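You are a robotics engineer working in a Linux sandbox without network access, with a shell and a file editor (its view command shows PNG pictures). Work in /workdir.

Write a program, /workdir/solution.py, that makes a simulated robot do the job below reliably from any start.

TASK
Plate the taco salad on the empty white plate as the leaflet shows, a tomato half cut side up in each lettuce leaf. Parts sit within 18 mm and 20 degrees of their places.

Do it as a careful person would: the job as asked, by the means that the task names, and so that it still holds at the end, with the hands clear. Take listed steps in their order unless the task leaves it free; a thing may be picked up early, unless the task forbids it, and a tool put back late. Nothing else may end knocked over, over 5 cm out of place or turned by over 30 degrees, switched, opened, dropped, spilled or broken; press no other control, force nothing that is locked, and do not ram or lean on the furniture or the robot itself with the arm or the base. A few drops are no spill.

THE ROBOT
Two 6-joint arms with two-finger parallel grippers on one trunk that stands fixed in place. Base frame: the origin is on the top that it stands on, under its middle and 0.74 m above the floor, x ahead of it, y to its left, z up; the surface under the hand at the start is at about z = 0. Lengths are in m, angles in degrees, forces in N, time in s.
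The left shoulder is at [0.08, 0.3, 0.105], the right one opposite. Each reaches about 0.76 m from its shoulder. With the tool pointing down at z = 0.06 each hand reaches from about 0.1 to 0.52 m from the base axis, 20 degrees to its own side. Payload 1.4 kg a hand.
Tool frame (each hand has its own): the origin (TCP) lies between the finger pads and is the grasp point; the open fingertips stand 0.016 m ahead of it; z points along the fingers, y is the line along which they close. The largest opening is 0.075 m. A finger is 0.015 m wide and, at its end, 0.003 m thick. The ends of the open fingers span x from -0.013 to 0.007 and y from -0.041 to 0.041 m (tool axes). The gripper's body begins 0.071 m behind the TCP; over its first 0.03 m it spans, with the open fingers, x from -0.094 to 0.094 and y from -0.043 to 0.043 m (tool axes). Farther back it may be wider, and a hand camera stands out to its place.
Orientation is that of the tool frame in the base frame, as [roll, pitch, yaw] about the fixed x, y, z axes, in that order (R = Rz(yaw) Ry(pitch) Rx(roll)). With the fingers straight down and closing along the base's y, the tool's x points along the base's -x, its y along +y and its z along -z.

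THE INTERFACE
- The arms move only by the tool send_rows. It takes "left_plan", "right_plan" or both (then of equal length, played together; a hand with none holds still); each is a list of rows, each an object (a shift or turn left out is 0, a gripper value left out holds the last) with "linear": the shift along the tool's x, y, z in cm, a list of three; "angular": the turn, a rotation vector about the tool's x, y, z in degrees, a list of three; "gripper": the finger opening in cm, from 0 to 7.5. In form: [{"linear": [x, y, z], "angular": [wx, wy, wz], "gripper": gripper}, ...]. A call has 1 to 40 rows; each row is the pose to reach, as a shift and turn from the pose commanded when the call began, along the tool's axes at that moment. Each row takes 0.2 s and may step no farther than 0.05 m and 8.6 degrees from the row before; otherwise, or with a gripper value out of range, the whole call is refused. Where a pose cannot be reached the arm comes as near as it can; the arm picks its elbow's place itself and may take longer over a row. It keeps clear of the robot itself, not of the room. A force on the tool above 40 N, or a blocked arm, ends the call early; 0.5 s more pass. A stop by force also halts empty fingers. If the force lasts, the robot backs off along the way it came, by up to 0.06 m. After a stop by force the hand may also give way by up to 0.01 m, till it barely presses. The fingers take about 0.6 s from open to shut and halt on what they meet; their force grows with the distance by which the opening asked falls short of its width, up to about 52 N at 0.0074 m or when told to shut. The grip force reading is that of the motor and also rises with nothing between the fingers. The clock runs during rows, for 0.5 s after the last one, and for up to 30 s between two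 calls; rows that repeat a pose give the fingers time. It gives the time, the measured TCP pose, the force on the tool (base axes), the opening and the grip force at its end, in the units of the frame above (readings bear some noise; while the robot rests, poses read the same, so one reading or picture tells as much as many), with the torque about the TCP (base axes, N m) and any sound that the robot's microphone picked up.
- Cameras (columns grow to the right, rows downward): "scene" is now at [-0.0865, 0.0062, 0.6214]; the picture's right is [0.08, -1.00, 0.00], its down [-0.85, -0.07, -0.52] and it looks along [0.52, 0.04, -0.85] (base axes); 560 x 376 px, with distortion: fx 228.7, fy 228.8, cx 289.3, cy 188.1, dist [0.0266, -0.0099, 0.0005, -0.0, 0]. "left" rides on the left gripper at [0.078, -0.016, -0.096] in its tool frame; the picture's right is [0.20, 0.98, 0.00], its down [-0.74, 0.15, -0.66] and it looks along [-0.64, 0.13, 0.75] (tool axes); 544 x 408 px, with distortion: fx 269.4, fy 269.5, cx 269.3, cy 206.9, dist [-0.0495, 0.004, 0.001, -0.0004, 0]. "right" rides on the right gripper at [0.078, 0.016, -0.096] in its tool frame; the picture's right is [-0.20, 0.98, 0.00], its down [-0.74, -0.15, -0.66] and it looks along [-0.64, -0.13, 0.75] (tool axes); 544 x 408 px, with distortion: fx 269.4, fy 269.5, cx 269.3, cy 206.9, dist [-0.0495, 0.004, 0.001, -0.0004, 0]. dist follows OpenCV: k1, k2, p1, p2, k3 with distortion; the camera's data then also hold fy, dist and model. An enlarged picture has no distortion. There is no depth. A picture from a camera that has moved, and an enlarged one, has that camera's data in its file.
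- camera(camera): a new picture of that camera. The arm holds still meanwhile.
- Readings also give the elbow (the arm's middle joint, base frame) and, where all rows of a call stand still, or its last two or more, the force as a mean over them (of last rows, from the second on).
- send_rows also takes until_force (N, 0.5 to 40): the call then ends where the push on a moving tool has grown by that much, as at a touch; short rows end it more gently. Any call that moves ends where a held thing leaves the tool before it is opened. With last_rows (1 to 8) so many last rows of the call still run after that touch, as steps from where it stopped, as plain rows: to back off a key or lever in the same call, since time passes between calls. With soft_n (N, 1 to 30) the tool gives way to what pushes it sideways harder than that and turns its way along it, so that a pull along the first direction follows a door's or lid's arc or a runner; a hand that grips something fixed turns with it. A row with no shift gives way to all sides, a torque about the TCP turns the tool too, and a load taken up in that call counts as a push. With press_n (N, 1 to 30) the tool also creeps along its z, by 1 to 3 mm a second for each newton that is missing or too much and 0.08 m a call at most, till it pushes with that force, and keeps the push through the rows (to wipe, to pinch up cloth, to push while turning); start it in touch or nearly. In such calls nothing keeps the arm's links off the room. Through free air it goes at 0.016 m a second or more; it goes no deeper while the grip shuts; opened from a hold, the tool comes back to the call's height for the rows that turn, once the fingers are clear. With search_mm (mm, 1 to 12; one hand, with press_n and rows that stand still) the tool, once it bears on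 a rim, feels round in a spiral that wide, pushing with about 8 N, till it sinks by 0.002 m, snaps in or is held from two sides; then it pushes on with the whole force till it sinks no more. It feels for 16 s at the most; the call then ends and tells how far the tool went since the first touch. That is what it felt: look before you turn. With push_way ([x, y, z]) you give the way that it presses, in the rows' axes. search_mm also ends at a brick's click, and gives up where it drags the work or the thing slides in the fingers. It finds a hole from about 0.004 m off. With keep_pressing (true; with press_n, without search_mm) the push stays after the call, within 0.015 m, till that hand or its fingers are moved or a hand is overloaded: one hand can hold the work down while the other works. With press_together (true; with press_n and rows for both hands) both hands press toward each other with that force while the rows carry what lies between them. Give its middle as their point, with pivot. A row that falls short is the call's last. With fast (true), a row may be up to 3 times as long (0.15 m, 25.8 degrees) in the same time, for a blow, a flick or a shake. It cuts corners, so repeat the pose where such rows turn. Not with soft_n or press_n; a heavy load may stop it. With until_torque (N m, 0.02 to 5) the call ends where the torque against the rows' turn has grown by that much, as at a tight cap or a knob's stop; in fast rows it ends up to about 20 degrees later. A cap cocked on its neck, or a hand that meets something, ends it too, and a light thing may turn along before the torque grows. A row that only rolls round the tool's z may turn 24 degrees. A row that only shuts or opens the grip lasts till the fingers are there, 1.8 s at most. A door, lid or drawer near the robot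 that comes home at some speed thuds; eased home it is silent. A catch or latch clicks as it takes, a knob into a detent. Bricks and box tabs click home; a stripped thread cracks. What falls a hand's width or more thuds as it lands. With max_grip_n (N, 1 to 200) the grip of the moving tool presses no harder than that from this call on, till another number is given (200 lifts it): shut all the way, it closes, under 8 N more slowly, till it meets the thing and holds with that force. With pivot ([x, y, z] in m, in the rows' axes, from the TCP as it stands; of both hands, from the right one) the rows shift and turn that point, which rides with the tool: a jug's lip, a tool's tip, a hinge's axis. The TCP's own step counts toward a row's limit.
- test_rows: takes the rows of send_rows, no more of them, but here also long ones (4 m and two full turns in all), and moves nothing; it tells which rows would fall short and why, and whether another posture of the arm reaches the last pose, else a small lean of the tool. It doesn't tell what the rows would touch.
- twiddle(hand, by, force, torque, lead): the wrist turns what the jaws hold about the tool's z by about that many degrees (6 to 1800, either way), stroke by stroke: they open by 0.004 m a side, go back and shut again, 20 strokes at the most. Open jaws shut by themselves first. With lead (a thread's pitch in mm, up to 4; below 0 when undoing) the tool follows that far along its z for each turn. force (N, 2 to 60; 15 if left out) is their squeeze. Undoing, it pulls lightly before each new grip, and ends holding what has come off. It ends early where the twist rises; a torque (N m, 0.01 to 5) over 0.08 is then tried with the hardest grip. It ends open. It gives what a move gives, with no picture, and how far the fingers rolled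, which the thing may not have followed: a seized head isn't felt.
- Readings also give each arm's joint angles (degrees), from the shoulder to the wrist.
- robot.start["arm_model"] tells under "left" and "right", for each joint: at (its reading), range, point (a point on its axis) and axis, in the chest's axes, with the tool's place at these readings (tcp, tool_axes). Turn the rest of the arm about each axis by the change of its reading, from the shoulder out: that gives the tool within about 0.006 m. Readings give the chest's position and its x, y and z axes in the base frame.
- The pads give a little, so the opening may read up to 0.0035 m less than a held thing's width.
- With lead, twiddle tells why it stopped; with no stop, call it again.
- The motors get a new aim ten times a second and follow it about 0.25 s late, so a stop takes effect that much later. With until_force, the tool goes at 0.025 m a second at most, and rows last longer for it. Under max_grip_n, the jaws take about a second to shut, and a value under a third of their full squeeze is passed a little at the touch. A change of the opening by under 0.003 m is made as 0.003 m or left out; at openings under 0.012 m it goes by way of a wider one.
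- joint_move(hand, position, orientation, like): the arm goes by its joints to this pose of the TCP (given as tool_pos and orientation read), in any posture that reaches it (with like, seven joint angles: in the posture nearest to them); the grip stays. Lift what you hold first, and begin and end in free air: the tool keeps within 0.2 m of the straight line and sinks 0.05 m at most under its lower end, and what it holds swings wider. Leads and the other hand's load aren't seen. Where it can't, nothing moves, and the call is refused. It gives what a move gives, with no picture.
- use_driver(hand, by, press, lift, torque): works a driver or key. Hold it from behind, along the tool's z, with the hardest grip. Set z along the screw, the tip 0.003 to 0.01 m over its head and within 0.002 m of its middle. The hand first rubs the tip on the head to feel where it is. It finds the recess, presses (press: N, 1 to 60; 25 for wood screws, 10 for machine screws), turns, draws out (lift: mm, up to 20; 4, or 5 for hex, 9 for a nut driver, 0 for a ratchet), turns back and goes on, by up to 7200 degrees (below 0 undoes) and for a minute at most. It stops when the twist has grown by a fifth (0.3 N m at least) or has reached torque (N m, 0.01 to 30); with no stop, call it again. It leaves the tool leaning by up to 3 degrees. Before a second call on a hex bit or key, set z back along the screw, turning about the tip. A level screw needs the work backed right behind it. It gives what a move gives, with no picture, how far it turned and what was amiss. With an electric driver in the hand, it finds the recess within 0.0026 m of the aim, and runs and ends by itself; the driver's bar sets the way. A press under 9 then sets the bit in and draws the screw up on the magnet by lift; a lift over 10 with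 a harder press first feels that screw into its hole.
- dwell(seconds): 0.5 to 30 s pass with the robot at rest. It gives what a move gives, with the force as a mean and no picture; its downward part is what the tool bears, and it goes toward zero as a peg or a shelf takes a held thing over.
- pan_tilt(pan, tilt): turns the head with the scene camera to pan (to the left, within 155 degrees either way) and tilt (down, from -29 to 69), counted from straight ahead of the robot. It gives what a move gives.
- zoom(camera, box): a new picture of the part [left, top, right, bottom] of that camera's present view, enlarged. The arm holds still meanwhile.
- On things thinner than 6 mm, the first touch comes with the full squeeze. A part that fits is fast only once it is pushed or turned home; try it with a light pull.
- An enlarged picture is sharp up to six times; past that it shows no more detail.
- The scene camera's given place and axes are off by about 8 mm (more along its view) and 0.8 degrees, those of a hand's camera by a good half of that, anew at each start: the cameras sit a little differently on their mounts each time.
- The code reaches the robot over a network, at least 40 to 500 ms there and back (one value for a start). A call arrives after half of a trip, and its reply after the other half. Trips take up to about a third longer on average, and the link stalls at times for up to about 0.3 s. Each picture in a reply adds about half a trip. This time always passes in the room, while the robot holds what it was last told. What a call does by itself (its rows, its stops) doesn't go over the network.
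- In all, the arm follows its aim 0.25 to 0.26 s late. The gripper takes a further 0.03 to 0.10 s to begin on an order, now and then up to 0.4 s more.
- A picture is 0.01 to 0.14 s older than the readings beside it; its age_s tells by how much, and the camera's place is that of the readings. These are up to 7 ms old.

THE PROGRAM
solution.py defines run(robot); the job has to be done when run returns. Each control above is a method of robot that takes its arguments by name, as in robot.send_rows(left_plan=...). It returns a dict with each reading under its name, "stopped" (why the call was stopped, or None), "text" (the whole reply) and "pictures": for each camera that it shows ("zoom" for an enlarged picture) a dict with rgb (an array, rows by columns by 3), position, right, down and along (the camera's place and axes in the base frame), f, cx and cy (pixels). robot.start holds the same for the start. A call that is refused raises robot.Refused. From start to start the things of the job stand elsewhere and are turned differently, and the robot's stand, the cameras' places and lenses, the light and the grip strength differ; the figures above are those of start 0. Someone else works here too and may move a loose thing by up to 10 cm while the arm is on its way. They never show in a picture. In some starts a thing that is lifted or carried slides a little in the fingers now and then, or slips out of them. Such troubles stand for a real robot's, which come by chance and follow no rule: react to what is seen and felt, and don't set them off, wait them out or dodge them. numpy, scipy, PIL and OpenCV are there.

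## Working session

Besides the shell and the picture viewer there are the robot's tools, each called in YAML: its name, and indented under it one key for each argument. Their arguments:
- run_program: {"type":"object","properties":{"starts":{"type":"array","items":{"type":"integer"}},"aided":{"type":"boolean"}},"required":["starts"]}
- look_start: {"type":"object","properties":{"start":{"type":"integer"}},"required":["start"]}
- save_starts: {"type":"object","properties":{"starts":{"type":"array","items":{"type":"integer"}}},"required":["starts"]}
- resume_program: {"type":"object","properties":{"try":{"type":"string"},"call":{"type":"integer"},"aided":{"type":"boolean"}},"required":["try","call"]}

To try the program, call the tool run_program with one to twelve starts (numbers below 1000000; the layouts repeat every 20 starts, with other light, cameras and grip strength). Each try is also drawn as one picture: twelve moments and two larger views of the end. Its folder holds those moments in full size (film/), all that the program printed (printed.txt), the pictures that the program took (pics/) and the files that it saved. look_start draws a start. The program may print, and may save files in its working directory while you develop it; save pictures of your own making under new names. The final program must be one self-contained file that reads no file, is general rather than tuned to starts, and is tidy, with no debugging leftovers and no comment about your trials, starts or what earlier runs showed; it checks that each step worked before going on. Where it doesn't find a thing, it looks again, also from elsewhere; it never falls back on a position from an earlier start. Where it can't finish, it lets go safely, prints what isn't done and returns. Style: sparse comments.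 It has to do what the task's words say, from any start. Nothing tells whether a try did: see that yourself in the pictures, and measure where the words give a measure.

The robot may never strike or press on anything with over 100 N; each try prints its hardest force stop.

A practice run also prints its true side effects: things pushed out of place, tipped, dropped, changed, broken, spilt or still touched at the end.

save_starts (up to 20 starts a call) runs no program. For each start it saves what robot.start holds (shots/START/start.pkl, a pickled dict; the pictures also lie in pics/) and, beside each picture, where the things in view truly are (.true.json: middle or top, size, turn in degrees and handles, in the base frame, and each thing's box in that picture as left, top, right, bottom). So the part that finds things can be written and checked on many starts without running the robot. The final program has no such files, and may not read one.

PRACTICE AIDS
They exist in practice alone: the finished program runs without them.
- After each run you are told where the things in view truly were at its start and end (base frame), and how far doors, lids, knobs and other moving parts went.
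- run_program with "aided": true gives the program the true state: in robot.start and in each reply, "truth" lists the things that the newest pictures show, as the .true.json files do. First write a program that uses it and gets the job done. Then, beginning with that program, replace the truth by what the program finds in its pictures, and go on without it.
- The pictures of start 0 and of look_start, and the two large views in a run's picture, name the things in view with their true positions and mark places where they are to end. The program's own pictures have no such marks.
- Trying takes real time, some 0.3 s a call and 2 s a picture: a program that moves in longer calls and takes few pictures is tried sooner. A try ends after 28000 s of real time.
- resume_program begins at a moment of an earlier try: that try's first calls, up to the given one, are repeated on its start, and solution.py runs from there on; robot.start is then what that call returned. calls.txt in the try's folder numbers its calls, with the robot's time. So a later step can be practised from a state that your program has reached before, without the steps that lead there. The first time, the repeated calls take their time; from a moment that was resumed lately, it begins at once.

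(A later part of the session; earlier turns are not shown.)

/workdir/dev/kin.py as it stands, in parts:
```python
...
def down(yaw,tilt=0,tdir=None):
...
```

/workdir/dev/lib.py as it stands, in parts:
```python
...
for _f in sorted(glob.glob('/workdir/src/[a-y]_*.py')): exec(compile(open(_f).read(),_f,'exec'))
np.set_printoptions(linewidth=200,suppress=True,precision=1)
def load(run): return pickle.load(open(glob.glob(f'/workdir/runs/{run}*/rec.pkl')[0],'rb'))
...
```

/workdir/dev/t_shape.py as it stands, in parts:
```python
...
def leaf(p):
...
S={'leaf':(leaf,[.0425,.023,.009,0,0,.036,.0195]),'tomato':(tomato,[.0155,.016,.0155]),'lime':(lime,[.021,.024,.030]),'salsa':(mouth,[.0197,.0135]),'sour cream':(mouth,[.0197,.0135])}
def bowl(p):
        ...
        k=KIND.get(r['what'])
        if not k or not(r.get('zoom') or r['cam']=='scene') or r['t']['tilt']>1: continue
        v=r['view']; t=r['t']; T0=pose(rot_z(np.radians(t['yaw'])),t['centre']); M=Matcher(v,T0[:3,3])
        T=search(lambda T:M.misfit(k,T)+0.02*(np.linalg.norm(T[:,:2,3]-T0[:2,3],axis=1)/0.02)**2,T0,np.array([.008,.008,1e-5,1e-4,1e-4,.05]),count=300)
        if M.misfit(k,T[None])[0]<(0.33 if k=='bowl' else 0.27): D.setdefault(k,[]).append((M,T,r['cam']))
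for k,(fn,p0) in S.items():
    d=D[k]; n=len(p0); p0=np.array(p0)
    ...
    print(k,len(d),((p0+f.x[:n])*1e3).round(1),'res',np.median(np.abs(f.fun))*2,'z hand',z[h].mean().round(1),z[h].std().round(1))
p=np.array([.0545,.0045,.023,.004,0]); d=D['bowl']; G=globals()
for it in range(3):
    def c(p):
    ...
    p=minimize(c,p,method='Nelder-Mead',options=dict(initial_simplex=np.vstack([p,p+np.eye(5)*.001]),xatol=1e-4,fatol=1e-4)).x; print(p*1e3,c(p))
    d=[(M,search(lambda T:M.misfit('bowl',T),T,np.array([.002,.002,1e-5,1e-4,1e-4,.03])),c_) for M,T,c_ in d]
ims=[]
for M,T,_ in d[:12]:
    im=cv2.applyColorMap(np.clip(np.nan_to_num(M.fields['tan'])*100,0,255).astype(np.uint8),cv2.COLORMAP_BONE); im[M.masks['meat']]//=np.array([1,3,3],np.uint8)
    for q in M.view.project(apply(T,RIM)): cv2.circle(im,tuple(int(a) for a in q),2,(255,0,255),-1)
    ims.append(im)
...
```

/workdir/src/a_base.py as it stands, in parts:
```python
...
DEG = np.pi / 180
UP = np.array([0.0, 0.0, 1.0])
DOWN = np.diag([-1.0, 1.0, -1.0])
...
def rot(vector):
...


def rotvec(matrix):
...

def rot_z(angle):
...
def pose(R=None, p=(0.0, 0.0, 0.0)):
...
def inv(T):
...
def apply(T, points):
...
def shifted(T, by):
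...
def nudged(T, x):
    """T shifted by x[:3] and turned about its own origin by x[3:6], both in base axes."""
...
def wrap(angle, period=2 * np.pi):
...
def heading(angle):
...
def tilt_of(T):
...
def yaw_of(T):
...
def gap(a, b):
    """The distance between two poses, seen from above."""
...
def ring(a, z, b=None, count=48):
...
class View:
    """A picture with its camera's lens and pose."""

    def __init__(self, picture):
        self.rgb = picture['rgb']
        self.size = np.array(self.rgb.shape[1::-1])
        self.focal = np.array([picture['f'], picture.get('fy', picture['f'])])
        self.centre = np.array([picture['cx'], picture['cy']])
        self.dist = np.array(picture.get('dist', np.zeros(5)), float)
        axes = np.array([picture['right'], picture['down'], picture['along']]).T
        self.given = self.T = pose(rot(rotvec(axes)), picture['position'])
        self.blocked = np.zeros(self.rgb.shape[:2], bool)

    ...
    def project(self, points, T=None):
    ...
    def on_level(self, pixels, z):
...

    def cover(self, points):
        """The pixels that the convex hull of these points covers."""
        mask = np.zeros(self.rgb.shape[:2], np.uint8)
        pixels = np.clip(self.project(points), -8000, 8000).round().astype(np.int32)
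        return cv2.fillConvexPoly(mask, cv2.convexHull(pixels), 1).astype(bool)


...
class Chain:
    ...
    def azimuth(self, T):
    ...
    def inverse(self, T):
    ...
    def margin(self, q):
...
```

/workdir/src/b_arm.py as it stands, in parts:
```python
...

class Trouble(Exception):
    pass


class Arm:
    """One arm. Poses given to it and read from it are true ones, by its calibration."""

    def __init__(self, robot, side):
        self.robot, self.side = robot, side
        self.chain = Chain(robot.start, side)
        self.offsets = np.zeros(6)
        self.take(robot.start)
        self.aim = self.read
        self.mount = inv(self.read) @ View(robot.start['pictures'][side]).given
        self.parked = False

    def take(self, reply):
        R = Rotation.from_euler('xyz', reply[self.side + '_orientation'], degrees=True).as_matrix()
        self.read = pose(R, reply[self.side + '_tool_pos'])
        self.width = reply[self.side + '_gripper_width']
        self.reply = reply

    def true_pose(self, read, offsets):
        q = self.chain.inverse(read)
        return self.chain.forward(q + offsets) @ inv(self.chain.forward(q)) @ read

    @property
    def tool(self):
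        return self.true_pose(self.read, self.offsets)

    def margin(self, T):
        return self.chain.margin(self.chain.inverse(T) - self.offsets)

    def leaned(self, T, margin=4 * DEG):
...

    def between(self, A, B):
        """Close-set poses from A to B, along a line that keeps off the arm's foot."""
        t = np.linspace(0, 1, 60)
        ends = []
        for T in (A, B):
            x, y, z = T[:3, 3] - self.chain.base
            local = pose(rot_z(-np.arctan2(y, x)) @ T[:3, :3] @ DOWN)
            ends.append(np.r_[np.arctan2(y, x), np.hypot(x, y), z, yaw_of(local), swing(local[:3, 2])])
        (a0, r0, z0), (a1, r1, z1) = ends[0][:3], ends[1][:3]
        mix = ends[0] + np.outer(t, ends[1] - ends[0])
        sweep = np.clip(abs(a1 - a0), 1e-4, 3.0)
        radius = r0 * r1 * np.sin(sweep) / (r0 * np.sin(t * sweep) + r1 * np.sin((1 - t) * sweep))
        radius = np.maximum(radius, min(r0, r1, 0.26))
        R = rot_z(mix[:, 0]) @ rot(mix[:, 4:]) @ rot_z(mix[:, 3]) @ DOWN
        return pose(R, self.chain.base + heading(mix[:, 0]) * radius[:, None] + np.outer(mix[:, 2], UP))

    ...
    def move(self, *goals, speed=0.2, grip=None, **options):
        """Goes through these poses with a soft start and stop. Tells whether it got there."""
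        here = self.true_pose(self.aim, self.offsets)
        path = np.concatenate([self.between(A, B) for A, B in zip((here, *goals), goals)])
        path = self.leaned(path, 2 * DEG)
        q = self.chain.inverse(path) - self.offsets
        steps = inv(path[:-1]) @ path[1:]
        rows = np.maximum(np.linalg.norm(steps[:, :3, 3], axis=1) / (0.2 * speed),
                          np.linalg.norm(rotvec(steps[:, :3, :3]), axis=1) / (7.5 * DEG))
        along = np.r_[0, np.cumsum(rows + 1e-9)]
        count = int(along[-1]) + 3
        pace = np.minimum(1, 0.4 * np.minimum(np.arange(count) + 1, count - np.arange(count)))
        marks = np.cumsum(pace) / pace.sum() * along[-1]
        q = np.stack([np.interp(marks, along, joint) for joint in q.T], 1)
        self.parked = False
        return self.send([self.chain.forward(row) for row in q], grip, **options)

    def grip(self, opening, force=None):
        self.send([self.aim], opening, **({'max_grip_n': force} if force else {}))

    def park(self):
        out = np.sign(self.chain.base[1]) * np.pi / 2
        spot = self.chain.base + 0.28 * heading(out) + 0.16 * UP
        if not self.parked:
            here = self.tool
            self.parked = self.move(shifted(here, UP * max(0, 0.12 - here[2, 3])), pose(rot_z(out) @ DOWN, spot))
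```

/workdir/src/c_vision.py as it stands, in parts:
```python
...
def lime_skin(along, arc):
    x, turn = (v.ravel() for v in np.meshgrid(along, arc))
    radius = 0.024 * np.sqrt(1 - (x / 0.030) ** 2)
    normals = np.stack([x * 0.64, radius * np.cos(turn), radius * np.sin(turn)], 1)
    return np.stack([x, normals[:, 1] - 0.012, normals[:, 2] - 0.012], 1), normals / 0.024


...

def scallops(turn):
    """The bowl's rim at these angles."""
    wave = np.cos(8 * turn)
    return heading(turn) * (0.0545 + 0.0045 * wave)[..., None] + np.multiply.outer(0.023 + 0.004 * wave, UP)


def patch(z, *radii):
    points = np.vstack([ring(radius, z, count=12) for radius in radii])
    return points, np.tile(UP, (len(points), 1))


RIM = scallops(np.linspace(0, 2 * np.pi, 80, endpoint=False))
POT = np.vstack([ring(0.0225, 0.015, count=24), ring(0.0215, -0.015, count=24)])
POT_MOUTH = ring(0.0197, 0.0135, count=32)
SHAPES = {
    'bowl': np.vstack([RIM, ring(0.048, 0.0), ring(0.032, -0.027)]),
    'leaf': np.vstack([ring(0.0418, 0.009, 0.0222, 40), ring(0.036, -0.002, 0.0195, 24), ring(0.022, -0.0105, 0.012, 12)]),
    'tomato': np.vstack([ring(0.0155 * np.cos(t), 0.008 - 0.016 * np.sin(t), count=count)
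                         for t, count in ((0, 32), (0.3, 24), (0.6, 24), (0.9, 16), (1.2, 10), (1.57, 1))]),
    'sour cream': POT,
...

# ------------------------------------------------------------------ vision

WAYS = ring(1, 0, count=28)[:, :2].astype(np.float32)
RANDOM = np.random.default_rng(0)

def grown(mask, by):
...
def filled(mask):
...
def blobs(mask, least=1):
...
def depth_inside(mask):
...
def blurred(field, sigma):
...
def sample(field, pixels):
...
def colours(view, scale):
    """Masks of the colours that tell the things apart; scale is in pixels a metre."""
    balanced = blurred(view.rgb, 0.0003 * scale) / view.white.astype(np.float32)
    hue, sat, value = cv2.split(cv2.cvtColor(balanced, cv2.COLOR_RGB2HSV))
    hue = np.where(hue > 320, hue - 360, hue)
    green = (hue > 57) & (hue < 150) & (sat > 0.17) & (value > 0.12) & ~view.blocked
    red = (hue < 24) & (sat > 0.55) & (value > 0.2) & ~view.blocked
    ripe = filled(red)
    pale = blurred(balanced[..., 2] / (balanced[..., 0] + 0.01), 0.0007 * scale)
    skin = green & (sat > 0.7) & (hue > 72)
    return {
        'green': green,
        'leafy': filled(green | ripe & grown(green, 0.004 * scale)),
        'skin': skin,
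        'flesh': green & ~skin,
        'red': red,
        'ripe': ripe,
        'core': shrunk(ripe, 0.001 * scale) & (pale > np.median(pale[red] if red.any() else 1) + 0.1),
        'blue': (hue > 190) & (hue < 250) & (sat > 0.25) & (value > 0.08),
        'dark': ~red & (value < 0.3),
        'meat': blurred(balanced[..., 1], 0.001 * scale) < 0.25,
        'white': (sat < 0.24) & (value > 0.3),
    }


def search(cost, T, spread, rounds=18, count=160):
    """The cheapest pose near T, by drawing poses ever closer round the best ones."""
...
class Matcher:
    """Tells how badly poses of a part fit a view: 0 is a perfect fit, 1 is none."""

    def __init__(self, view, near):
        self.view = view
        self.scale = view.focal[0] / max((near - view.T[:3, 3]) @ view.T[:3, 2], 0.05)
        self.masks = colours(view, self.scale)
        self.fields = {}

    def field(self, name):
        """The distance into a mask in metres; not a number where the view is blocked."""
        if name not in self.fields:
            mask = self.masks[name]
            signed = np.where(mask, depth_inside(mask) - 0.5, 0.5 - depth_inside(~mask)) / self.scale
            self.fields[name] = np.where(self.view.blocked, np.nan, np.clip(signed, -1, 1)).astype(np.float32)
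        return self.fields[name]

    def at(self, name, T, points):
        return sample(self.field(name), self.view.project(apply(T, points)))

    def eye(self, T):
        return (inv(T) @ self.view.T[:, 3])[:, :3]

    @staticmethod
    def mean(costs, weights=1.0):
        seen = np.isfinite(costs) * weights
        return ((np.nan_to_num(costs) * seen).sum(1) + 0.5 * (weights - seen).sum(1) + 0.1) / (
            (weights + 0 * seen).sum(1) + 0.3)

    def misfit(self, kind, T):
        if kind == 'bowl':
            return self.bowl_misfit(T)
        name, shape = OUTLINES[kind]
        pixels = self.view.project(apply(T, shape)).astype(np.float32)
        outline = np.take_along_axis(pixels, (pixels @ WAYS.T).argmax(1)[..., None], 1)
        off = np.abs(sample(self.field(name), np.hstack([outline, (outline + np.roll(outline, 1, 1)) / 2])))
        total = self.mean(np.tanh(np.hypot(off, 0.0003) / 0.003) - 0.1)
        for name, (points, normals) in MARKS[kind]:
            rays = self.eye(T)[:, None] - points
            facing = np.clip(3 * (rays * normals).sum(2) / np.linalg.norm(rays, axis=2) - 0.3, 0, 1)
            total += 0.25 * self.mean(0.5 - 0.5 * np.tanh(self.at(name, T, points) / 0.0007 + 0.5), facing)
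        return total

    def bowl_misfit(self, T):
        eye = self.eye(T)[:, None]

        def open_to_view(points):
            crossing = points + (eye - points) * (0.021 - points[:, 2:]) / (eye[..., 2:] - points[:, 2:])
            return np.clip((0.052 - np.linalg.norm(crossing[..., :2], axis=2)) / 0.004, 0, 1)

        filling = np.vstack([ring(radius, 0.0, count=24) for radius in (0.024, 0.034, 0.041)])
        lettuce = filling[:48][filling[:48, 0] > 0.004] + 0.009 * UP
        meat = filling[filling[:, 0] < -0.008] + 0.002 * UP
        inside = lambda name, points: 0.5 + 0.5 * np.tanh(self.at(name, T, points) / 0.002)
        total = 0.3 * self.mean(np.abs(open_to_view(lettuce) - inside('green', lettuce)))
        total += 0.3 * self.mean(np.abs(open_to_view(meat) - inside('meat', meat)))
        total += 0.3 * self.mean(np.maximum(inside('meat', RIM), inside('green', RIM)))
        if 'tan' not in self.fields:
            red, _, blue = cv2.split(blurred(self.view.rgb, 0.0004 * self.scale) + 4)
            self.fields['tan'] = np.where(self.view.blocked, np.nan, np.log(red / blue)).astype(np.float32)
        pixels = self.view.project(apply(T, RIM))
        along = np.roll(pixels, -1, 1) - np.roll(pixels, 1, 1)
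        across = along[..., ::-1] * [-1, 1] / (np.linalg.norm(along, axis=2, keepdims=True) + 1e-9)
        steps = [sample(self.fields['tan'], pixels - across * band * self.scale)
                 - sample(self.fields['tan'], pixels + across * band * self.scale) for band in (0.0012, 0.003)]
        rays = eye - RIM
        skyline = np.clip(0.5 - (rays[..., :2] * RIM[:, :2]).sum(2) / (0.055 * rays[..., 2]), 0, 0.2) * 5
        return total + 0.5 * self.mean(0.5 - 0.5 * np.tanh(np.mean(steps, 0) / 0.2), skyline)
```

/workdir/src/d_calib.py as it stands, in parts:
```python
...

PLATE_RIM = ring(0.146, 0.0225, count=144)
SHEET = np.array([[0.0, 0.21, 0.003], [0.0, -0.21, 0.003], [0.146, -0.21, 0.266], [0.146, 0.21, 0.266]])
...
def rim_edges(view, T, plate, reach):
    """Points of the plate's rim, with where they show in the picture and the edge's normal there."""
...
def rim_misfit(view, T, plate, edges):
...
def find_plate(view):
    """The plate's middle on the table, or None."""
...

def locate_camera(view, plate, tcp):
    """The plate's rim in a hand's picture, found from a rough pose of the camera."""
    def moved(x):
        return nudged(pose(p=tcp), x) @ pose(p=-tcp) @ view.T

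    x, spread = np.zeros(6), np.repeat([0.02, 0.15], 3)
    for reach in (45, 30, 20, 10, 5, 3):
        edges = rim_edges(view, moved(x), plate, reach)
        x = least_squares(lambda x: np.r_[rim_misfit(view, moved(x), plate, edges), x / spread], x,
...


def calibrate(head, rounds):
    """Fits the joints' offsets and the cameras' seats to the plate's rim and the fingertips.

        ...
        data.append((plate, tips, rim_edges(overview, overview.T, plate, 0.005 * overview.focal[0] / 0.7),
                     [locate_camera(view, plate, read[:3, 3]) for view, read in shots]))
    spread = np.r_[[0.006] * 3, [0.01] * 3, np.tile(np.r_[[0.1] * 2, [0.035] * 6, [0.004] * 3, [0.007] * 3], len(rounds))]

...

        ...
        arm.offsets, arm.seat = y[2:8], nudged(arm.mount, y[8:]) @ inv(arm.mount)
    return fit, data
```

View /tmp/a.png

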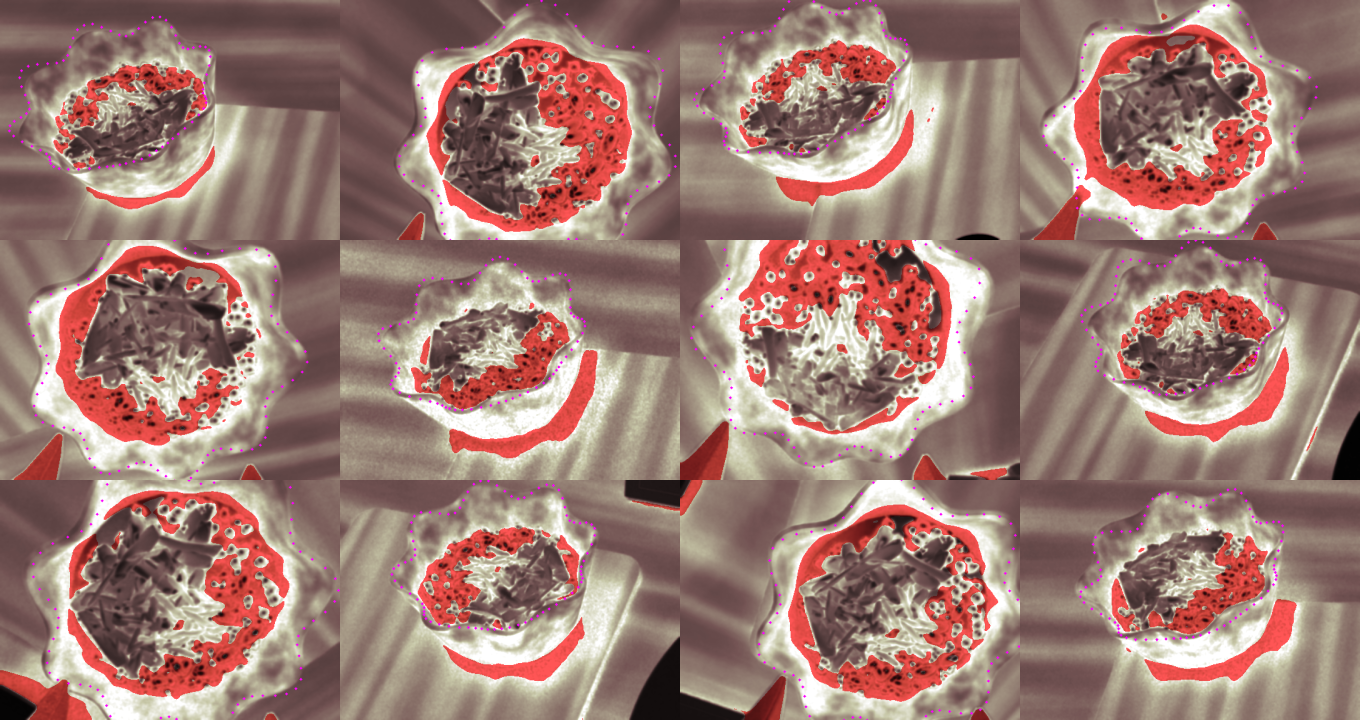

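```bash
cd /workdir; python - <<'E'
s=open('src/c_vision.py').read()
a=s.index("        if 'tan' not in self.fields:")
s=s[:a]+'''        if 'tan' not in self.fields:
            red, green, blue = cv2.split(np.log(blurred(self.view.rgb, 0.0004 * self.scale) + 4))
            self.fields['tan'], self.fields['light'] = (np.where(self.view.blocked, np.float32(np.nan), field)
                                                        for field in (red - blue, red + green))
        pixels = self.view.project(apply(T, RIM))
        along = np.roll(pixels, -1, 1) - np.roll(pixels, 1, 1)
        across = along[..., ::-1] * [-1, 1] * self.scale / (np.linalg.norm(along, axis=2, keepdims=True) + 1e-9)
        beside = lambda name, by: sample(self.fields[name], pixels + across * by)
        step = sum(beside('tan', -by) - beside('tan', by) for by in (0.0015, 0.004))
        ridge = 2 * beside('light', 0) - beside('light', 0.0025) - beside('light', -0.0025)
        rays = eye - RIM
        skyline = np.clip(2.5 - (rays[..., :2] * RIM[:, :2]).sum(2) / (0.011 * rays[..., 2]), 0, 1)
        total += 0.3 * self.mean(0.5 - 0.5 * np.tanh(step / 0.6), skyline)
        return total + 0.3 * self.mean(0.5 - 0.5 * np.tanh(ridge / 0.6))
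'''
s=s.replace("ring(0.0418, 0.009, 0.0222, 40), ring(0.036, -0.002, 0.0195, 24)","ring(0.0424, 0.0103, 0.0231, 40), ring(0.037, -0.002, 0.0205, 24)")
s=s.replace("radius = 0.024 * np.sqrt(1 - (x / 0.030) ** 2)","radius = 0.0245 * np.sqrt(1 - (x / 0.029) ** 2)")
s=s.replace("ring(0.0155 * np.cos(t), 0.008 - 0.016 * np.sin(t), count=count)\n                         for t, count in ((0, 32), (0.3, 24), (0.6, 24), (0.9, 16), (1.2, 10), (1.57, 1))]","ring(0.0153, 0.008, count=32)] + [ring(0.0146 * np.cos(t), 0.008 - 0.0164 * np.sin(t), count=20)\n                                                            for t in (0.3, 0.6, 0.9, 1.2, 1.5)]")
s=s.replace("POT_MOUTH = ring(0.0197, 0.0135, count=32)","POT_MOUTH = ring(0.0197, 0.0136, count=32)")
open('src/c_vision.py','w').write(s)
s=open('dev/t_shape.py').read()
s=s.replace("for k,(fn,p0) in S.items():","for k,(fn,p0) in {}.items():").replace("if not k or not(","if k!='bowl' or not(").replace("G=globals()","import lib; G=vars(lib)").replace("<(0.33 if","<(0.45 if").replace("range(3)","range(5)").replace("apply(T,RIM)","apply(T,bowl(p))").replace("[.002,.002,1e-5,1e-4,1e-4,.03]","[.003,.003,.002,1e-4,1e-4,.04]")
s=s.replace("im=cv2.applyColorMap(np.clip(np.nan_to_num(M.fields['tan'])*100,0,255).astype(np.uint8),cv2.COLORMAP_BONE); im[M.masks['meat']]//=np.array([1,3,3],np.uint8)","im=np.clip(M.view.rgb*(230/M.view.white),0,255).astype(np.uint8)").replace("d[:12]","d[:8]")
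s+="\nprint([(round(np.degrees(yaw_of(T)),1),round(T[2,3]*1e3)) for M,T,_ in d])"
open('dev/t_shape.py','w').write(s)
E
cd dev; python t_shape.py
```

```text
[54.7  4.3 23.7  0.6  0.1] 0.33040517132736447
[54.7  4.2 23.5  0.3 -0. ] 0.28216972752664476
[54.8  4.2 23.4  0.2 -0. ] 0.28042724762751026
[54.8  4.2 23.4  0.2 -0. ] 0.27949884838602007
[54.8  4.2 23.4  0.2 -0. ] 0.27937217097892525
[(np.float64(-144.8), 20), (np.float64(-143.9), 37), (np.float64(-161.5), 22), (np.float64(-163.7), 34), (np.float64(172.6), 29), (np.float64(172.2), 37), (np.float64(55.4), 15), (np.float64(53.2), 38), (np.float64(-162.4), 21), (np.float64(-164.9), 36), (np.float64(-157.9), 16), (np.float64(-156.9), 39), (np.float64(-104.3), 38), (np.float64(-103.3), 34), (np.float64(67.1), 33), (np.float64(67.6), 37)]
```

View /tmp/a.png

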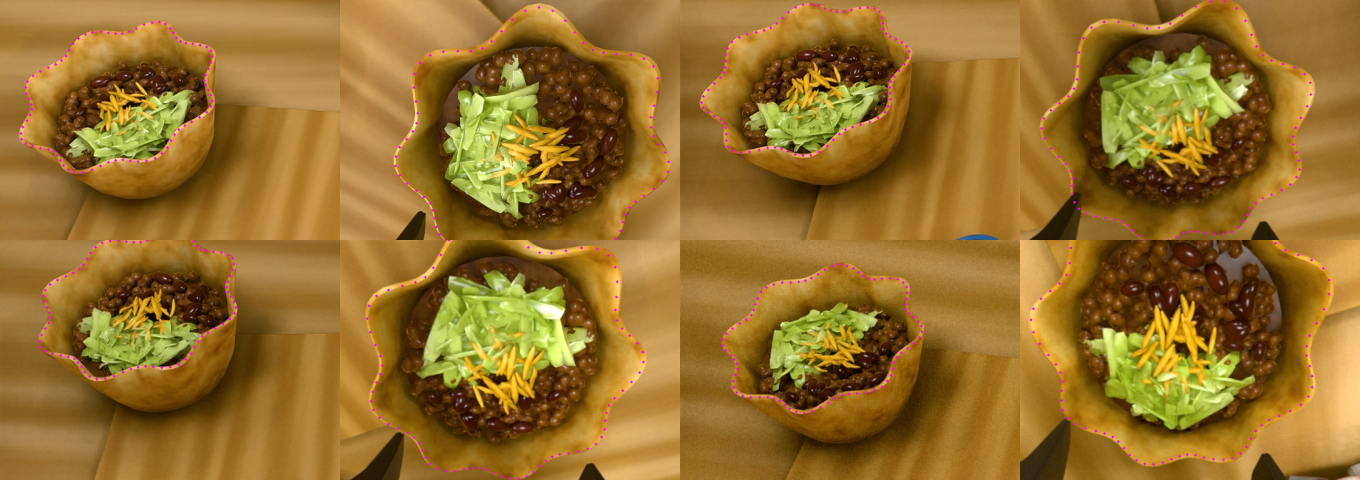

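```bash
cd /workdir; python - <<'E'
s=open('src/c_vision.py').read()
a=s.index("def scallops"); b=s.index("def patch")
s=s[:a]+s[b:]
s=s.replace("RIM = scallops(np.linspace(0, 2 * np.pi, 80, endpoint=False))","RIM = ring(0.0548 + 0.0042 * np.cos(np.arange(80) * np.pi / 5), 0.0265, count=80)")
s=s.replace("ring(0.048, 0.0), ring(0.032, -0.027)]","ring(0.047, 0.0), ring(0.032, -0.027)]")
s=s.replace("(0.021 - points[:, 2:])","(0.0265 - points[:, 2:])").replace("ring(radius, 0.0, count=24)","ring(radius, 0.003, count=24)")
s=s.replace('''        self.fields = {}

    def field(self, name):
        """The distance into a mask in metres; not a number where the view is blocked."""
        if name not in self.fields:
            mask = self.masks[name]
            signed = np.where(mask, depth_inside(mask) - 0.5, 0.5 - depth_inside(~mask)) / self.scale
            self.fields[name] = np.where(self.view.blocked, np.nan, np.clip(signed, -1, 1)).astype(np.float32)
        return self.fields[name]
''','''        red, green, blue = cv2.split(np.log(blurred(view.rgb, 0.0004 * self.scale) + 4))
        self.whole = {'tan': red - blue, 'light': red + green}
        self.hide([])

    def hide(self, parts):
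        """Leaves out what these parts cover."""
        self.hidden, self.fields = self.view.blocked.copy(), {}
        for part in parts:
            self.hidden |= grown(self.view.cover(part.points), 0.001 * self.scale)

    def field(self, name):
        """The distance into a mask in metres; not a number where the view is blocked."""
        if name not in self.whole:
            mask = self.masks[name]
            signed = np.where(mask, depth_inside(mask) - 0.5, 0.5 - depth_inside(~mask)) / self.scale
            self.whole[name] = np.clip(signed, -1, 1)
        if name not in self.fields:
            self.fields[name] = np.where(self.hidden, np.nan, self.whole[name]).astype(np.float32)
        return self.fields[name]
''')
a=s.index("        if 'tan' not in self.fields:"); b=s.index("        pixels = self.view.project(apply(T, RIM))")
s=s[:a]+s[b:]
s=s.replace("sample(self.fields[name], pixels + across * by)","sample(self.field(name), pixels + across * by)")
a=s.index("    @staticmethod"); b=s.index("    def misfit")
s=s[:a]+'''    def mean(self, costs, weights=1.0):
        seen = np.isfinite(costs) * weights
        unseen = (weights - seen).sum(1) + 0.3
        return ((np.nan_to_num(costs) * seen).sum(1) + self.doubt * unseen) / (seen.sum(1) + unseen)

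    def in_sight(self, kind, T):
        """The share of the part that this view would show."""
        return np.isfinite(self.at('light', T, SHAPES[kind])).mean()

    def verdict(self, kind, T):
        """The misfit of what can be seen, in units of the most that a true match has."""
        ends = []
        for self.doubt in (0.0, 1.0, Matcher.doubt):
            ends.append(self.misfit(kind, T[None])[0])
        whole = 1.5 if kind in ('bowl', 'lime', 'tomato', 'salsa', 'sour cream') else 1.25
        return ends[0] / max(1 - (ends[1] - ends[0]) / whole, 0.05) / LIMITS[kind]

'''+s[b:]
s=s.replace('''1 is none."""

    def __init__''','''1 is none."""

    doubt = 0.3

    def __init__''')
s=s.replace("\n\n\n# ------------------------------------------------------------------ vision","""
LIMITS = {'bowl': 0.48, 'leaf': 0.36, 'lime': 0.33, 'tomato': 0.33, 'salsa': 0.3, 'sour cream': 0.36}


# ------------------------------------------------------------------ vision""",1)
open('src/c_vision.py','w').write(s)

s=open('src/a_base.py').read()
s=s.replace("    def __init__(self, picture):\n        self.rgb = picture['rgb']","    def __init__(self, picture, white=None):\n        self.rgb, self.white = picture['rgb'], white")
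s=s.replace('''    def cover(self, points):''','''    def box(self, points):
        pixels = self.project(points)
        low = np.clip(pixels.min(0), 0, self.size - 40)
        return [int(edge) for edge in (*low, *np.clip(pixels.max(0), low + 40, self.size))]

    def cover(self, points):''')
open('src/a_base.py','w').write(s)

s=open('src/b_arm.py').read()
s=s.replace('''class Trouble(Exception):
    pass
''','''class Trouble(Exception):
    pass


def finger_points(opening, side):
    sections = [(0.016, -0.008, 0.006, 0.003), (0.006, -0.014, 0.007, 0.0042), (-0.004, -0.02, 0.007, 0.0054),
                (-0.016, -0.027, 0.008, 0.007), (-0.026, -0.033, 0.009, 0.0105), (-0.036, -0.039, 0.01, 0.014),
                (-0.047, -0.045, 0.011, 0.018), (-0.06, -0.052, 0.014, 0.023)]
    return np.array([[x, side * (opening / 2 + out), z] for z, back, front, thick in sections
                     for x, out in ((back, 0), (back, thick), ((back + front) / 2, thick), (front, thick), (front, 0))])


BODY = np.array([[x, y, z] for x, wide, z in ((-0.094, 0.043, -0.071), (-0.04, 0.062, -0.071), (0.016, 0.062, -0.071),
                                              (0.066, 0.03, -0.08), (0.1, 0.03, -0.1), (-0.16, 0.035, -0.15))
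                 for y in (-wide, 0, wide)])


class Head:
    """The scene camera."""

    def __init__(self, robot):
        self.robot, self.seat, self.white, self.view = robot, np.eye(4), None, None

    def look(self):
        self.view = View(self.robot.camera(camera='scene')['pictures']['scene'], self.white)
        self.view.T = self.view.given @ self.seat
        return self.view

    def zoom(self, points):
        view = View(self.robot.zoom(camera='scene', box=self.view.box(points))['pictures']['zoom'], self.white)
        view.T = self.view.given @ self.seat @ inv(self.view.given) @ view.given
        return view
''')
s=s.replace('''        self.mount = inv(self.read) @ View(robot.start['pictures'][side]).given
''','''        self.lens = View(robot.start['pictures'][side])
        self.mount = self.lens.T = inv(self.read) @ self.lens.given
        self.seat, self.white = np.eye(4), None
        self.reserve = 4 * DEG
''')
a=s.index("    def margin(self, T)"); b=s.index("    def between")
s=s[:a]+'''    def look(self, points=None):
        """A view from the hand, enlarged on these points if any are given."""
        if points is None:
            picture = self.robot.camera(camera=self.side)['pictures'][self.side]
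        else:
            box = self.lens.box(apply(inv(self.tool @ self.seat), points))
            picture = self.robot.zoom(camera=self.side, box=box)['pictures']['zoom']
        view = View(picture, self.white)
        view.T = self.tool @ self.seat @ inv(self.read) @ view.given
        if self.white is not None:
            own = view.cover(apply(self.tool, BODY[:9]))
            for side in (-1, 1):
                own |= view.cover(apply(self.tool, finger_points(self.width, side)))
            dark = (blurred(view.rgb, 0.8) / self.white).max(2) < 0.3
            view.blocked = grown(grown(own, view.focal[0] / 40) & dark, view.focal[0] / 130)
        return view

    def slack(self, T):
        """How far the wrist and the elbow, and how far all joints, stay from their limits."""
        q = self.chain.inverse(T)
        stretch = np.minimum(self.chain.limits[3, 1] - np.maximum(q[..., 3], q[..., 3] - self.offsets[3] - DEG),
                             (q[..., 2] - self.chain.limits[2, 0]) / 3) - self.reserve
        rest = np.minimum(self.chain.margin(q), self.chain.margin(q - self.offsets)) - 3 * DEG
        return stretch, np.minimum(stretch, rest)

    def leaned(self, T):
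        """The poses T, leaned outward just as far as the wrist needs to reach them."""
        result = T.reshape(-1, 4, 4).copy()
        for _ in range(90):
            short = self.slack(result)[0] < 0
            if not short.any():
                break
            axis = heading(self.chain.azimuth(result[short]) - np.pi / 2)
            result[short, :3, :3] = rot(axis * DEG / 2) @ result[short, :3, :3]
        return result.reshape(T.shape)

'''+s[b:]
s=s.replace("path = self.leaned(path, 2 * DEG)","path = self.leaned(path)")
s=s.replace('''    def grip(self, opening''','''    def approach(self, goal, back):
        """Comes slowly onto the goal, taking out the error that shows at a stop shortly before it."""
        near = shifted(goal, back)
        if not self.move(near, speed=0.1):
            return False
        miss = self.tool[:3, 3] - near[:3, 3]
        log('  miss', miss * 1e3, np.degrees(rotvec(self.tool[:3, :3] @ near[:3, :3].T)))  #D
        done = np.linalg.norm(miss) < 0.015 and self.move(shifted(goal, -miss), speed=0.04)
        log('  at', (self.tool[:3, 3] - goal[:3, 3]) * 1e3, self.reply[self.side + '_contact_force'], self.reply['stopped'])  #D
        return done

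    def rise(self, height):
        self.move(shifted(self.tool, UP * max(0.005, height - self.tool[2, 3])))

    def grip(self, opening''')
s=s.replace("pose(rot_z(out) @ DOWN, spot))","pose(rot_z(out) @ DOWN, spot),\n                                    speed=0.22)")
open('src/b_arm.py','w').write(s)

s=open('src/d_calib.py').read()
a=s.index("def locate_camera"); b=s.index("def calibrate")
s=s[:a]+'''def match_rim(view, plate, tcp, spread, reaches):
    """The plate's rim in a hand's picture, and the shift and turn of the hand that explain it."""
    def moved(x):
        return nudged(pose(p=tcp), x) @ pose(p=-tcp) @ view.T

    x, spread = np.zeros(6), np.repeat(spread, 3)
    for reach in reaches:
        edges = rim_edges(view, moved(x), plate, reach)
        x = least_squares(lambda x: np.r_[rim_misfit(view, moved(x), plate, edges) / 3, x / spread / 3], x,
                          loss='cauchy', f_scale=max(reach / 15, 0.25), x_scale=spread, ftol=1e-3).x
    return edges, x


def plate_colour(view, plate):
    inside = view.cover(ring(0.1, FLOOR) + plate)
    bright = view.rgb.max(2) > 0.7 * np.percentile(view.rgb.max(2)[inside], 80)
    return np.median(view.rgb[inside & bright], 0)


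'''+s[b:]
s=s.replace("[locate_camera(view, plate, read[:3, 3]) for view, read in shots]))","[match_rim(view, plate, read[:3, 3], (0.02, 0.15), (45, 30, 20, 10, 5, 3))[0]\n                      for view, read in shots]))")
s=s.replace("PLATE_RIM = ","FLOOR, BOARD = 0.006, 0.007\nPLATE_RIM = ")
s=s.replace("    return fit, data\n","    log('calibration', [(np.degrees(y[2:8]), y[8:11] * 1e3) for y in fit.x[6:].reshape(-1, 14)], fit.cost)  #D\n")
open('src/d_calib.py','w').write(s)
E
cat > src/e_table.py <<'E'


# --------------------------------------------------------------- the table

STOCK = {'bowl': 1, 'salsa': 1, 'sour cream': 1, 'leaf': 3, 'lime': 2, 'tomato': 3}
SEEDS = {'bowl': ('green', 300, 0.04), 'salsa': ('ripe', 350, 0.03), 'sour cream': ('blue', 100, 0.027),
         'leaf': ('leafy', 700, 0.018), 'lime': ('leafy', 300, 0.016), 'tomato': ('ripe', 120, 0.015)}
TIPPING = {'bowl': 0.08, 'salsa': 0.08, 'sour cream': 0.08, 'leaf': 0.12, 'lime': 0.15, 'tomato': 0.4}
LEAF_FLOOR = 0.003


class Part:
    def __init__(self, kind, T):
        self.kind, self.T, self.tries = kind, T, 0

    @property
    def points(self):
        return apply(self.T, SHAPES[self.kind])

    def surroundings(self, margin):
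        return np.vstack([self.points + step for step in ring(margin, 0, count=4)])


def holds(leaf, T):
    return leaf.kind == 'leaf' and np.linalg.norm(apply(inv(leaf.T), T[:3, 3])[:2] / (0.036, 0.018)) < 1


def resting(kind, T, level):
    """The poses T, raised or lowered till the part stands on this level."""
    return shifted(T, np.multiply.outer(level - apply(T, SHAPES[kind])[..., 2].min(-1), UP))


class Table:
    """What is known of the things on the table."""

    def __init__(self, head):
        self.head, self.plate, self.leaflet, self.parts = head, None, None, []

    @property
    def layout(self):
        return pose(self.leaflet[:3, :3], self.plate)

    def missing(self):
        return [kind for kind, count in STOCK.items() if sum(part.kind == kind for part in self.parts) < count]

    def level(self, matcher, kind, T):
        """The height of what a part stands on, and how unsure that is."""
        if np.linalg.norm(T[:2, 3] - self.plate[:2]) < 0.135:
            return FLOOR + LEAF_FLOOR * (kind == 'tomato' and any(holds(part, T) for part in self.parts)), 0.002
        if kind in ('bowl', 'salsa', 'sour cream'):
            return 0.004, 0.004
        around = apply(T, SHAPES[kind] * [1.3, 1.3, 0]) * [1, 1, 0]
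        pale = (matcher.at('white', pose(), around) > 0).sum()
        wood = (matcher.at('wood', pose(), around) > 0).sum()
        return (BOARD if pale > 2 * wood else 0.0), (0.002 if min(pale, wood) < 0.1 * (pale + wood) else 0.004)

    def fit(self, matcher, kind, T, reach, turn=0.2):
        """The pose of a standing part near T, and the verdict on it."""
        eye = matcher.view.T[:3, 3]
        matcher.hide([part for part in self.parts if not holds(part, T) and not holds(Part(kind, T), part.T)
                      and 0.03 < gap(part.T, T) < 0.16
                      and np.linalg.norm(part.T[:3, 3] - eye) < np.linalg.norm(T[:3, 3] - eye)])
        start = T
        for spread in (reach, 0.002):
            level, unsure = self.level(matcher, kind, T)

            def cost(poses):
                rise = apply(poses, SHAPES[kind][::3])[..., 2].min(1) - level
                astray = np.linalg.norm(poses[:, :2, 3] - start[:2, 3], axis=1) / (2 * reach)
                return (matcher.misfit(kind, poses) + 0.008 * (rise / unsure) ** 2 + 0.01 * astray ** 2
                        + 0.008 * np.minimum(tilt_of(poses) / TIPPING[kind], 4))

            tip = TIPPING[kind] * (1 if spread == reach else 0.5)
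            T = search(cost, T, np.array([spread, spread, 0.002, tip, tip, turn if spread == reach else 0.05]), 13)
        return T, matcher.verdict(kind, T)

    def track(self, matcher, part, reach):
        """Finds a known part again near where it was. Tells whether it is there."""
        T, verdict = self.fit(matcher, part.kind, part.T, reach)
        if verdict > 1 or matcher.in_sight(part.kind, T) < 0.15:
            return False
        part.T, part.verdict = T, verdict
        return True

    def possible(self, spot):
        ahead, aside, _ = apply(inv(self.leaflet), spot)
        return (ahead < 0 or abs(aside) > 0.26) and 0.06 < np.linalg.norm(spot[:2]) < 0.9 and spot[0] > -0.05

    def detect(self, matcher):
        """Adds the parts that are still missing and show in this view."""
        view = matcher.view
        for kind in self.missing():
            name, least, height = SEEDS[kind]
            mask = filled(grown(matcher.masks[name], 0.001 * matcher.scale))
            for part in self.parts:
                if part.kind != 'leaf' or name != 'ripe':
                    mask &= ~grown(view.cover(part.points), 0.003 * matcher.scale)
            for blob in blobs(mask, least * 1e-6 * matcher.scale ** 2):
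                thickest = np.unravel_index(depth_inside(blob).argmax(), blob.shape)[::-1]
                spots = view.on_level([np.argwhere(blob).mean(0)[::-1], thickest], height)
                if kind in self.missing() and self.possible(spots[0]):
                    self.try_at(matcher, kind, spots)

    def try_at(self, matcher, kind, spots):
        turns = rot_z(np.arange(24) * 15 * DEG)
        if kind == 'tomato':
            turns = np.concatenate([turns[::2] @ rot([tip, 0, 0]) for tip in (0.1, 0.8, 1.6, 3.0)])
        offsets = np.vstack([ring(radius, 0, count=8) for radius in (0.001, 0.006, 0.013, 0.025)])
        if kind == 'bowl':
            spots = spots - 0.007 * UP
        poses = pose(turns[:, None, None], spots[:, None] + offsets).reshape(-1, 4, 4)
        poses = resting(kind, poses, 0.005)
        matcher.hide([])
        scores = matcher.misfit(kind, poses)
        if scores.min() < 0.85:
            T, verdict = self.fit(matcher, kind, poses[scores.argmin()], 0.005)
            log('  try', kind, T[:3, 3] * 1e3, round(scores.min(), 2), round(verdict, 2), round(matcher.in_sight(kind, T), 2), level=2)  #D
            whole = (np.abs(matcher.view.project(Part(kind, T).points) / matcher.view.size - 0.5) < 0.5).all()
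            if verdict < 0.9 and whole and matcher.in_sight(kind, T) > 0.3:
                self.parts.append(Part(kind, T))
                self.parts[-1].verdict = verdict  #D

    def follow_plate(self, view):
        """Takes the plate's place from this view. Gives how far it has moved."""
        plate = find_plate(view)
        if plate is None:
            return np.zeros(3)
        moved, self.plate = plate - self.plate, plate
        return moved

    def survey(self):
        """Looks at all parts from the head, and searches the table for those that aren't where they were."""
        self.follow_plate(self.head.look())
        waiting = sorted(self.parts, key=lambda part: part.T[0, 3])
        centres = [self.plate]
        while centres:
            centre = centres.pop()
            near = [part for part in waiting if gap(part.T, pose(p=centre)) < 0.2]
            points = [part.surroundings(0.03) for part in near]
            view = self.head.zoom(np.vstack(points + [ring(0.165, 0.02) + centre] * (centre is self.plate)))
            if centre is self.plate:
                self.follow_plate(view)
            matcher = Matcher(view, centre)
            for part in near:
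                waiting.remove(part)
                if not self.track(matcher, part, 0.005):
                    log('  lost', part.kind, part.T[:3, 3] * 1e3)  #D
                    self.parts.remove(part)
            self.detect(matcher)
            centres = [part.T[:3, 3] for part in waiting[:1]]
        for ahead, aside in ((0, -1), (0, 1), (-1, -1), (-1, 1), (-1, 0), (0, -2), (0, 2), (-1, -2), (-1, 2),
                             (1, -1.5), (1, 1.5)):
            if self.missing():
                centre = apply(self.layout, np.array([0.03 + 0.24 * ahead, 0.27 * aside, 0.02]))
                self.detect(Matcher(self.head.zoom(ring(0.2, 0) + centre), centre))
E
python - <<'E'
s=open('/workdir/src/c_vision.py').read()
s=s.replace("        'white': (sat < 0.24) & (value > 0.3),\n","        'white': (sat < 0.24) & (value > 0.3),\n        'wood': (hue > 26) & (hue < 50) & (sat > 0.4),\n")
open('/workdir/src/c_vision.py','w').write(s)
s=open('/workdir/dev/lib.py').read()
s=s.replace("np.set_printoptions","VERB=1\ndef log(*a,level=1):\n    if level<=VERB: print(*a)\nnp.set_printoptions",1)
open('/workdir/dev/lib.py','w').write(s)
E
cat > src/f_plan.py <<'E'


# ---------------------------------------------------------------- planning

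# The leaflet's steps: each part with its bearing from the plate's middle, counted from the far side.
STEPS = [[('bowl', None)],
         [('leaf', 0), ('leaf', 68), ('leaf', -68)],
         [('tomato', 0), ('tomato', 68), ('tomato', -68)],
         [('sour cream', -156), ('salsa', 156)],
         [('lime', 115), ('lime', -115)]]
CIRCLE = 0.091
FACING = {'bowl': -90 * DEG, 'leaf': 90 * DEG, 'lime': -90 * DEG}
PERIOD = {'bowl': 45 * DEG, 'leaf': 180 * DEG, 'lime': 360 * DEG}
FOOTPRINT = {'bowl': (0.059, 0.059), 'leaf': (0.0425, 0.023), 'lime': (0.023, 0.014), 'tomato': (0.0155, 0.0155),
             'salsa': (0.0225, 0.0225), 'sour cream': (0.0225, 0.0225)}
# Width between the fingers, squeeze, and how far the part may lean when it is set down.
HOLDS = {'bowl': (0.005, 12, 0), 'leaf': (0.046, 4, 12), 'lime': (0.042, 4, 8), 'tomato': (0.031, 4, 20),
         'salsa': (0.045, 8, 3), 'sour cream': (0.045, 8, 3)}
NEVER = 1e3


def grasps(kind):
    """Tool poses in the part's frame, by style and spin; those of one style differ by the part's symmetry."""
    def grasp(spin, roll, pitch, point, depth):
        R = rot_z(spin * DEG) @ rot([roll * DEG, 0, 0]) @ rot([0, pitch * DEG, 0]) @ DOWN
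        return pose(R, point + R @ [0.002, 0, depth - 0.016])

    pitches = (-30, -20, -10, 0, 10, 20, 30)
    if kind == 'bowl':
        return np.array([[grasp(valley + side * 90, -side * -10, pitch, heading(valley * DEG) * 0.0485 + 0.019 * UP, 0.008)]
                         for valley in (112.5, 157.5, -157.5, -112.5) for side in (-1, 1) for pitch in pitches[1:-1]])
    if kind == 'lime':
        return np.array([[grasp(spin, roll, pitch, np.array([0, -0.0045, -0.004]), 0.004)]
                         for spin in (-90, 90) for roll in (-5, 0, 5) for pitch in (-55, -45, *pitches, 45, 55)])
    if kind == 'leaf':
        return np.array([[grasp(spin, roll, pitch, 0.01 * UP, 0.013) for spin in (0, 180)]
                         for roll in (-8, 0, 8) for pitch in pitches])
    if kind == 'tomato':
        return np.array([[grasp(spin, roll, pitch, 0.007 * UP, 0.0095) for spin in range(0, 360, 15)]
                         for roll in (-10, 0, 10) for pitch in (-50, -40, *pitches, 40, 50)])
    return np.array([[grasp(spin, roll, pitch, 0.005 * UP, 0.011) for spin in range(0, 360, 15)]
                     for roll in (-4, 0, 4) for pitch in pitches])


GRASPS = {kind: grasps(kind) for kind in STOCK}


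class Planner:
    """Chooses grasps and set-down poses that the arms reach with room to spare."""

    def __init__(self, table):
        self.table = table

    def clearance(self, points, part, around, shift=0.0):
        """How far these sets of points stay from all but this part; around is the pose that it has or gets."""
        table = self.table
        points = points - shift
        x, y, z = np.moveaxis(apply(inv(table.leaflet), points), -1, 0)
        least = np.maximum(0.48 * z - 0.88 * x - 0.012, np.abs(y) - 0.22)
        least = np.minimum(least, np.hypot(points[..., 0], points[..., 1]) - 0.05)
        out = np.linalg.norm(points[..., :2] - table.plate[:2], axis=-1)
        least = np.minimum(least, np.maximum(np.abs(out - 0.142) - 0.004, z - 0.022))
        for other in table.parts:
            if other is not part and gap(other.T, around) < 0.26:
                a, b = FOOTPRINT[other.kind]
                x, y, _ = np.moveaxis((points - other.T[:3, 3]) @ rot_z(yaw_of(other.T)), -1, 0)
                size = np.hypot(x / a, y / b) + 1e-6
                aside = (size - 1) * size / (np.hypot(x / a ** 2, y / b ** 2) + 1e-6)
                if part.kind == 'tomato' and holds(other, around):
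                    aside = np.abs(aside) - 0.002
                least = np.minimum(least, np.maximum(aside, z - other.points[:, 2].max()))
        return least.min(-1)

    def hand_room(self, tools, opening, part, around, shift=0.0):
        points = np.vstack([finger_points(opening, -1), finger_points(opening, 1), BODY])
        points = apply(tools, np.vstack([points, points[:80:2] - 0.025 * UP]))
        return np.minimum(self.clearance(points, part, around, shift), points[:, 80:80 + len(BODY), 2].min(1) - 0.015)

    def costs(self, arm, tools, extra, opening, part, around, level, wanted, shift=0.0):
        """The cost of each tool pose, from its reach, its tilt and the room round the hand."""
        slack = arm.slack(tools)[1]
        tips = apply(tools, np.array([[x, side * opening / 2, 0.016] for x in (-0.006, 0.005) for side in (-1, 1)]))
        cost = (extra + (np.arccos(-tools[:, 2, 2].clip(-1, 1)) / (22 * DEG)) ** 2 + NEVER * (slack < 0)
                + np.maximum(0, 1 - slack / (6 * DEG)) ** 2
                + (np.maximum(0, level + 0.003 - tips[..., 2].min(1)) / 0.002) ** 2)
        order = np.argsort(cost)
        cost[order[600:]] += NEVER
        order = order[cost[order] < NEVER]
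        if len(order):
            room = self.hand_room(tools[order], opening, part, around, shift)
            cost[order] += (np.maximum(0, wanted - room) / 0.0025) ** 2
        return cost

    def set_downs(self, arm, part, held, target, free, shift=0.0):
        """For each grasp in held, the cheapest way to stand the part on the target: its cost and the part's pose."""
        kind, (width, _, lean) = part.kind, HOLDS[part.kind]
        period = 15 * DEG if free or kind not in PERIOD else PERIOD[kind]
        spins = wrap(np.arange(round(2 * np.pi / period)) * period)
        leans = np.vstack([[0, 0, 0], *(ring(lean * DEG * share, 0, count=8) for share in (0.5, 1) if lean)])
        nudges = np.zeros((1, 3))
        if kind in ('leaf', 'lime') and not free:
            nudges = np.vstack([nudges, ring(0.0035, 0, count=8)]) @ target[:3, :3].T
        level = apply(target, SHAPES[kind])[:, 2].min()
        poses = resting(kind, pose(rot(leans) @ (target[:3, :3] @ rot_z(spins))[:, None], target[:3, 3]), level)
        poses = shifted(poses[:, :, None], nudges)
        extra = ({'bowl': 1.5, 'lime': 1.0}.get(kind, 0) * np.sqrt(np.abs(spins))[:, None, None] * (2 if kind == 'bowl' else 1)
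                 + 1.5 * (np.linalg.norm(leans, axis=1)[:, None] / (max(lean, 1) * DEG)) ** 2
                 + 0.7 * nudges.any(1)).ravel()
        poses = poses.reshape(-1, 4, 4)
        results = []
        for grasp in held:
            cost = self.costs(arm, poses @ grasp, extra, width + 0.007, part, target, level, 0.005, shift)
            results.append((cost.min(), poses[cost.argmin()]))
        return results

    def transfer(self, arm, part, target, free=False, shift=0.0, keep=None):
        """The cheapest way for this arm to bring the part to the target: its cost and the tool's pose at the pick."""
        styles = GRASPS[part.kind]
        tools = (part.T @ styles).reshape(-1, 4, 4)
        extra = 0.0 if keep is None else np.linalg.norm(rotvec(tools[:, :3, :3] @ keep[:3, :3].T), axis=1)
        picks = self.costs(arm, tools, extra, HOLDS[part.kind][0] + 0.011, part, part.T, part.points[:, 2].min(),
                           0.006, shift).reshape(styles.shape[:2])
        best = (NEVER, None)
        for style in np.argsort(picks.min(1)):
            if picks[style].min() < best[0]:
                grasp = styles[style, picks[style].argmin()]
                cost = picks[style].min() + self.set_downs(arm, part, [grasp], target, free)[0][0]
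                if cost < best[0]:
                    best = (cost, part.T @ grasp)
        return best

    def halfway(self, arms, part, target):
        """A free spot that both arms reach, before the plate or on it."""
        table = self.table
        grid = np.array([[x, y, 0.0] for x in np.arange(-0.3, 0.11, 0.015) for y in np.arange(-0.15, 0.151, 0.015)])
        size, out = max(FOOTPRINT[part.kind]), np.linalg.norm(grid, axis=1)
        keep = (out < 0.125 - min(FOOTPRINT[part.kind]) - 0.005) | (out > 0.15 + size) & (grid[:, 0] < 0)
        spots, on_plate = apply(table.layout, grid[keep]), out[keep] < 0.13
        room = np.array([self.clearance(spot + ring(size / 2, 0.023, count=8), part, pose(p=spot)) if not plated else
                         min([gap(other.T, pose(p=spot)) - max(FOOTPRINT[other.kind]) - size / 2
                              for other in table.parts if other is not part] + [1])
                         for spot, plated in zip(spots, on_plate)])
        room = np.array([min([gap(other.T, pose(p=spot)) - max(FOOTPRINT[other.kind]) for other in table.parts
                              if other is not part] + [np.linalg.norm(spot) - 0.08]) for spot in spots])
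        far = np.max([np.abs(np.linalg.norm(spots - arm.chain.base, axis=1) - 0.32) for arm in arms], 0)
        cost = (far / 0.08) ** 2 + (np.maximum(0, size + 0.03 - room) / 0.015) ** 2 + 1.0 * on_plate
        best = cost.argmin()
        return resting(part.kind, pose(target[:3, :3], spots[best]), FLOOR * on_plate[best])
E
python - <<'E'
s=open('/workdir/src/f_plan.py').read()
a=s.index("        room = np.array([self.clearance(spot"); b=s.index("        room = np.array([min(")
s=s[:a]+s[b:]
s=s.replace("-side * -10","side * 10")
open('/workdir/src/f_plan.py','w').write(s)
E
cd dev; cat > v.py <<'E'
from lib import *
G=GRASPS['bowl'][:,0]
for g in G[[2,7]]: print(g[:3,3]*1e3, g[:3,2]*100, g[:3,1]*100)
E
python v.py
```

```text
[-20.9  45.3  26.9] [  6.6 -16.  -98.5] [-37.7  91.  -17.4]
[-17.2  46.9  26.9] [  6.6 -16.  -98.5] [ 37.7 -91.   17.4]
```

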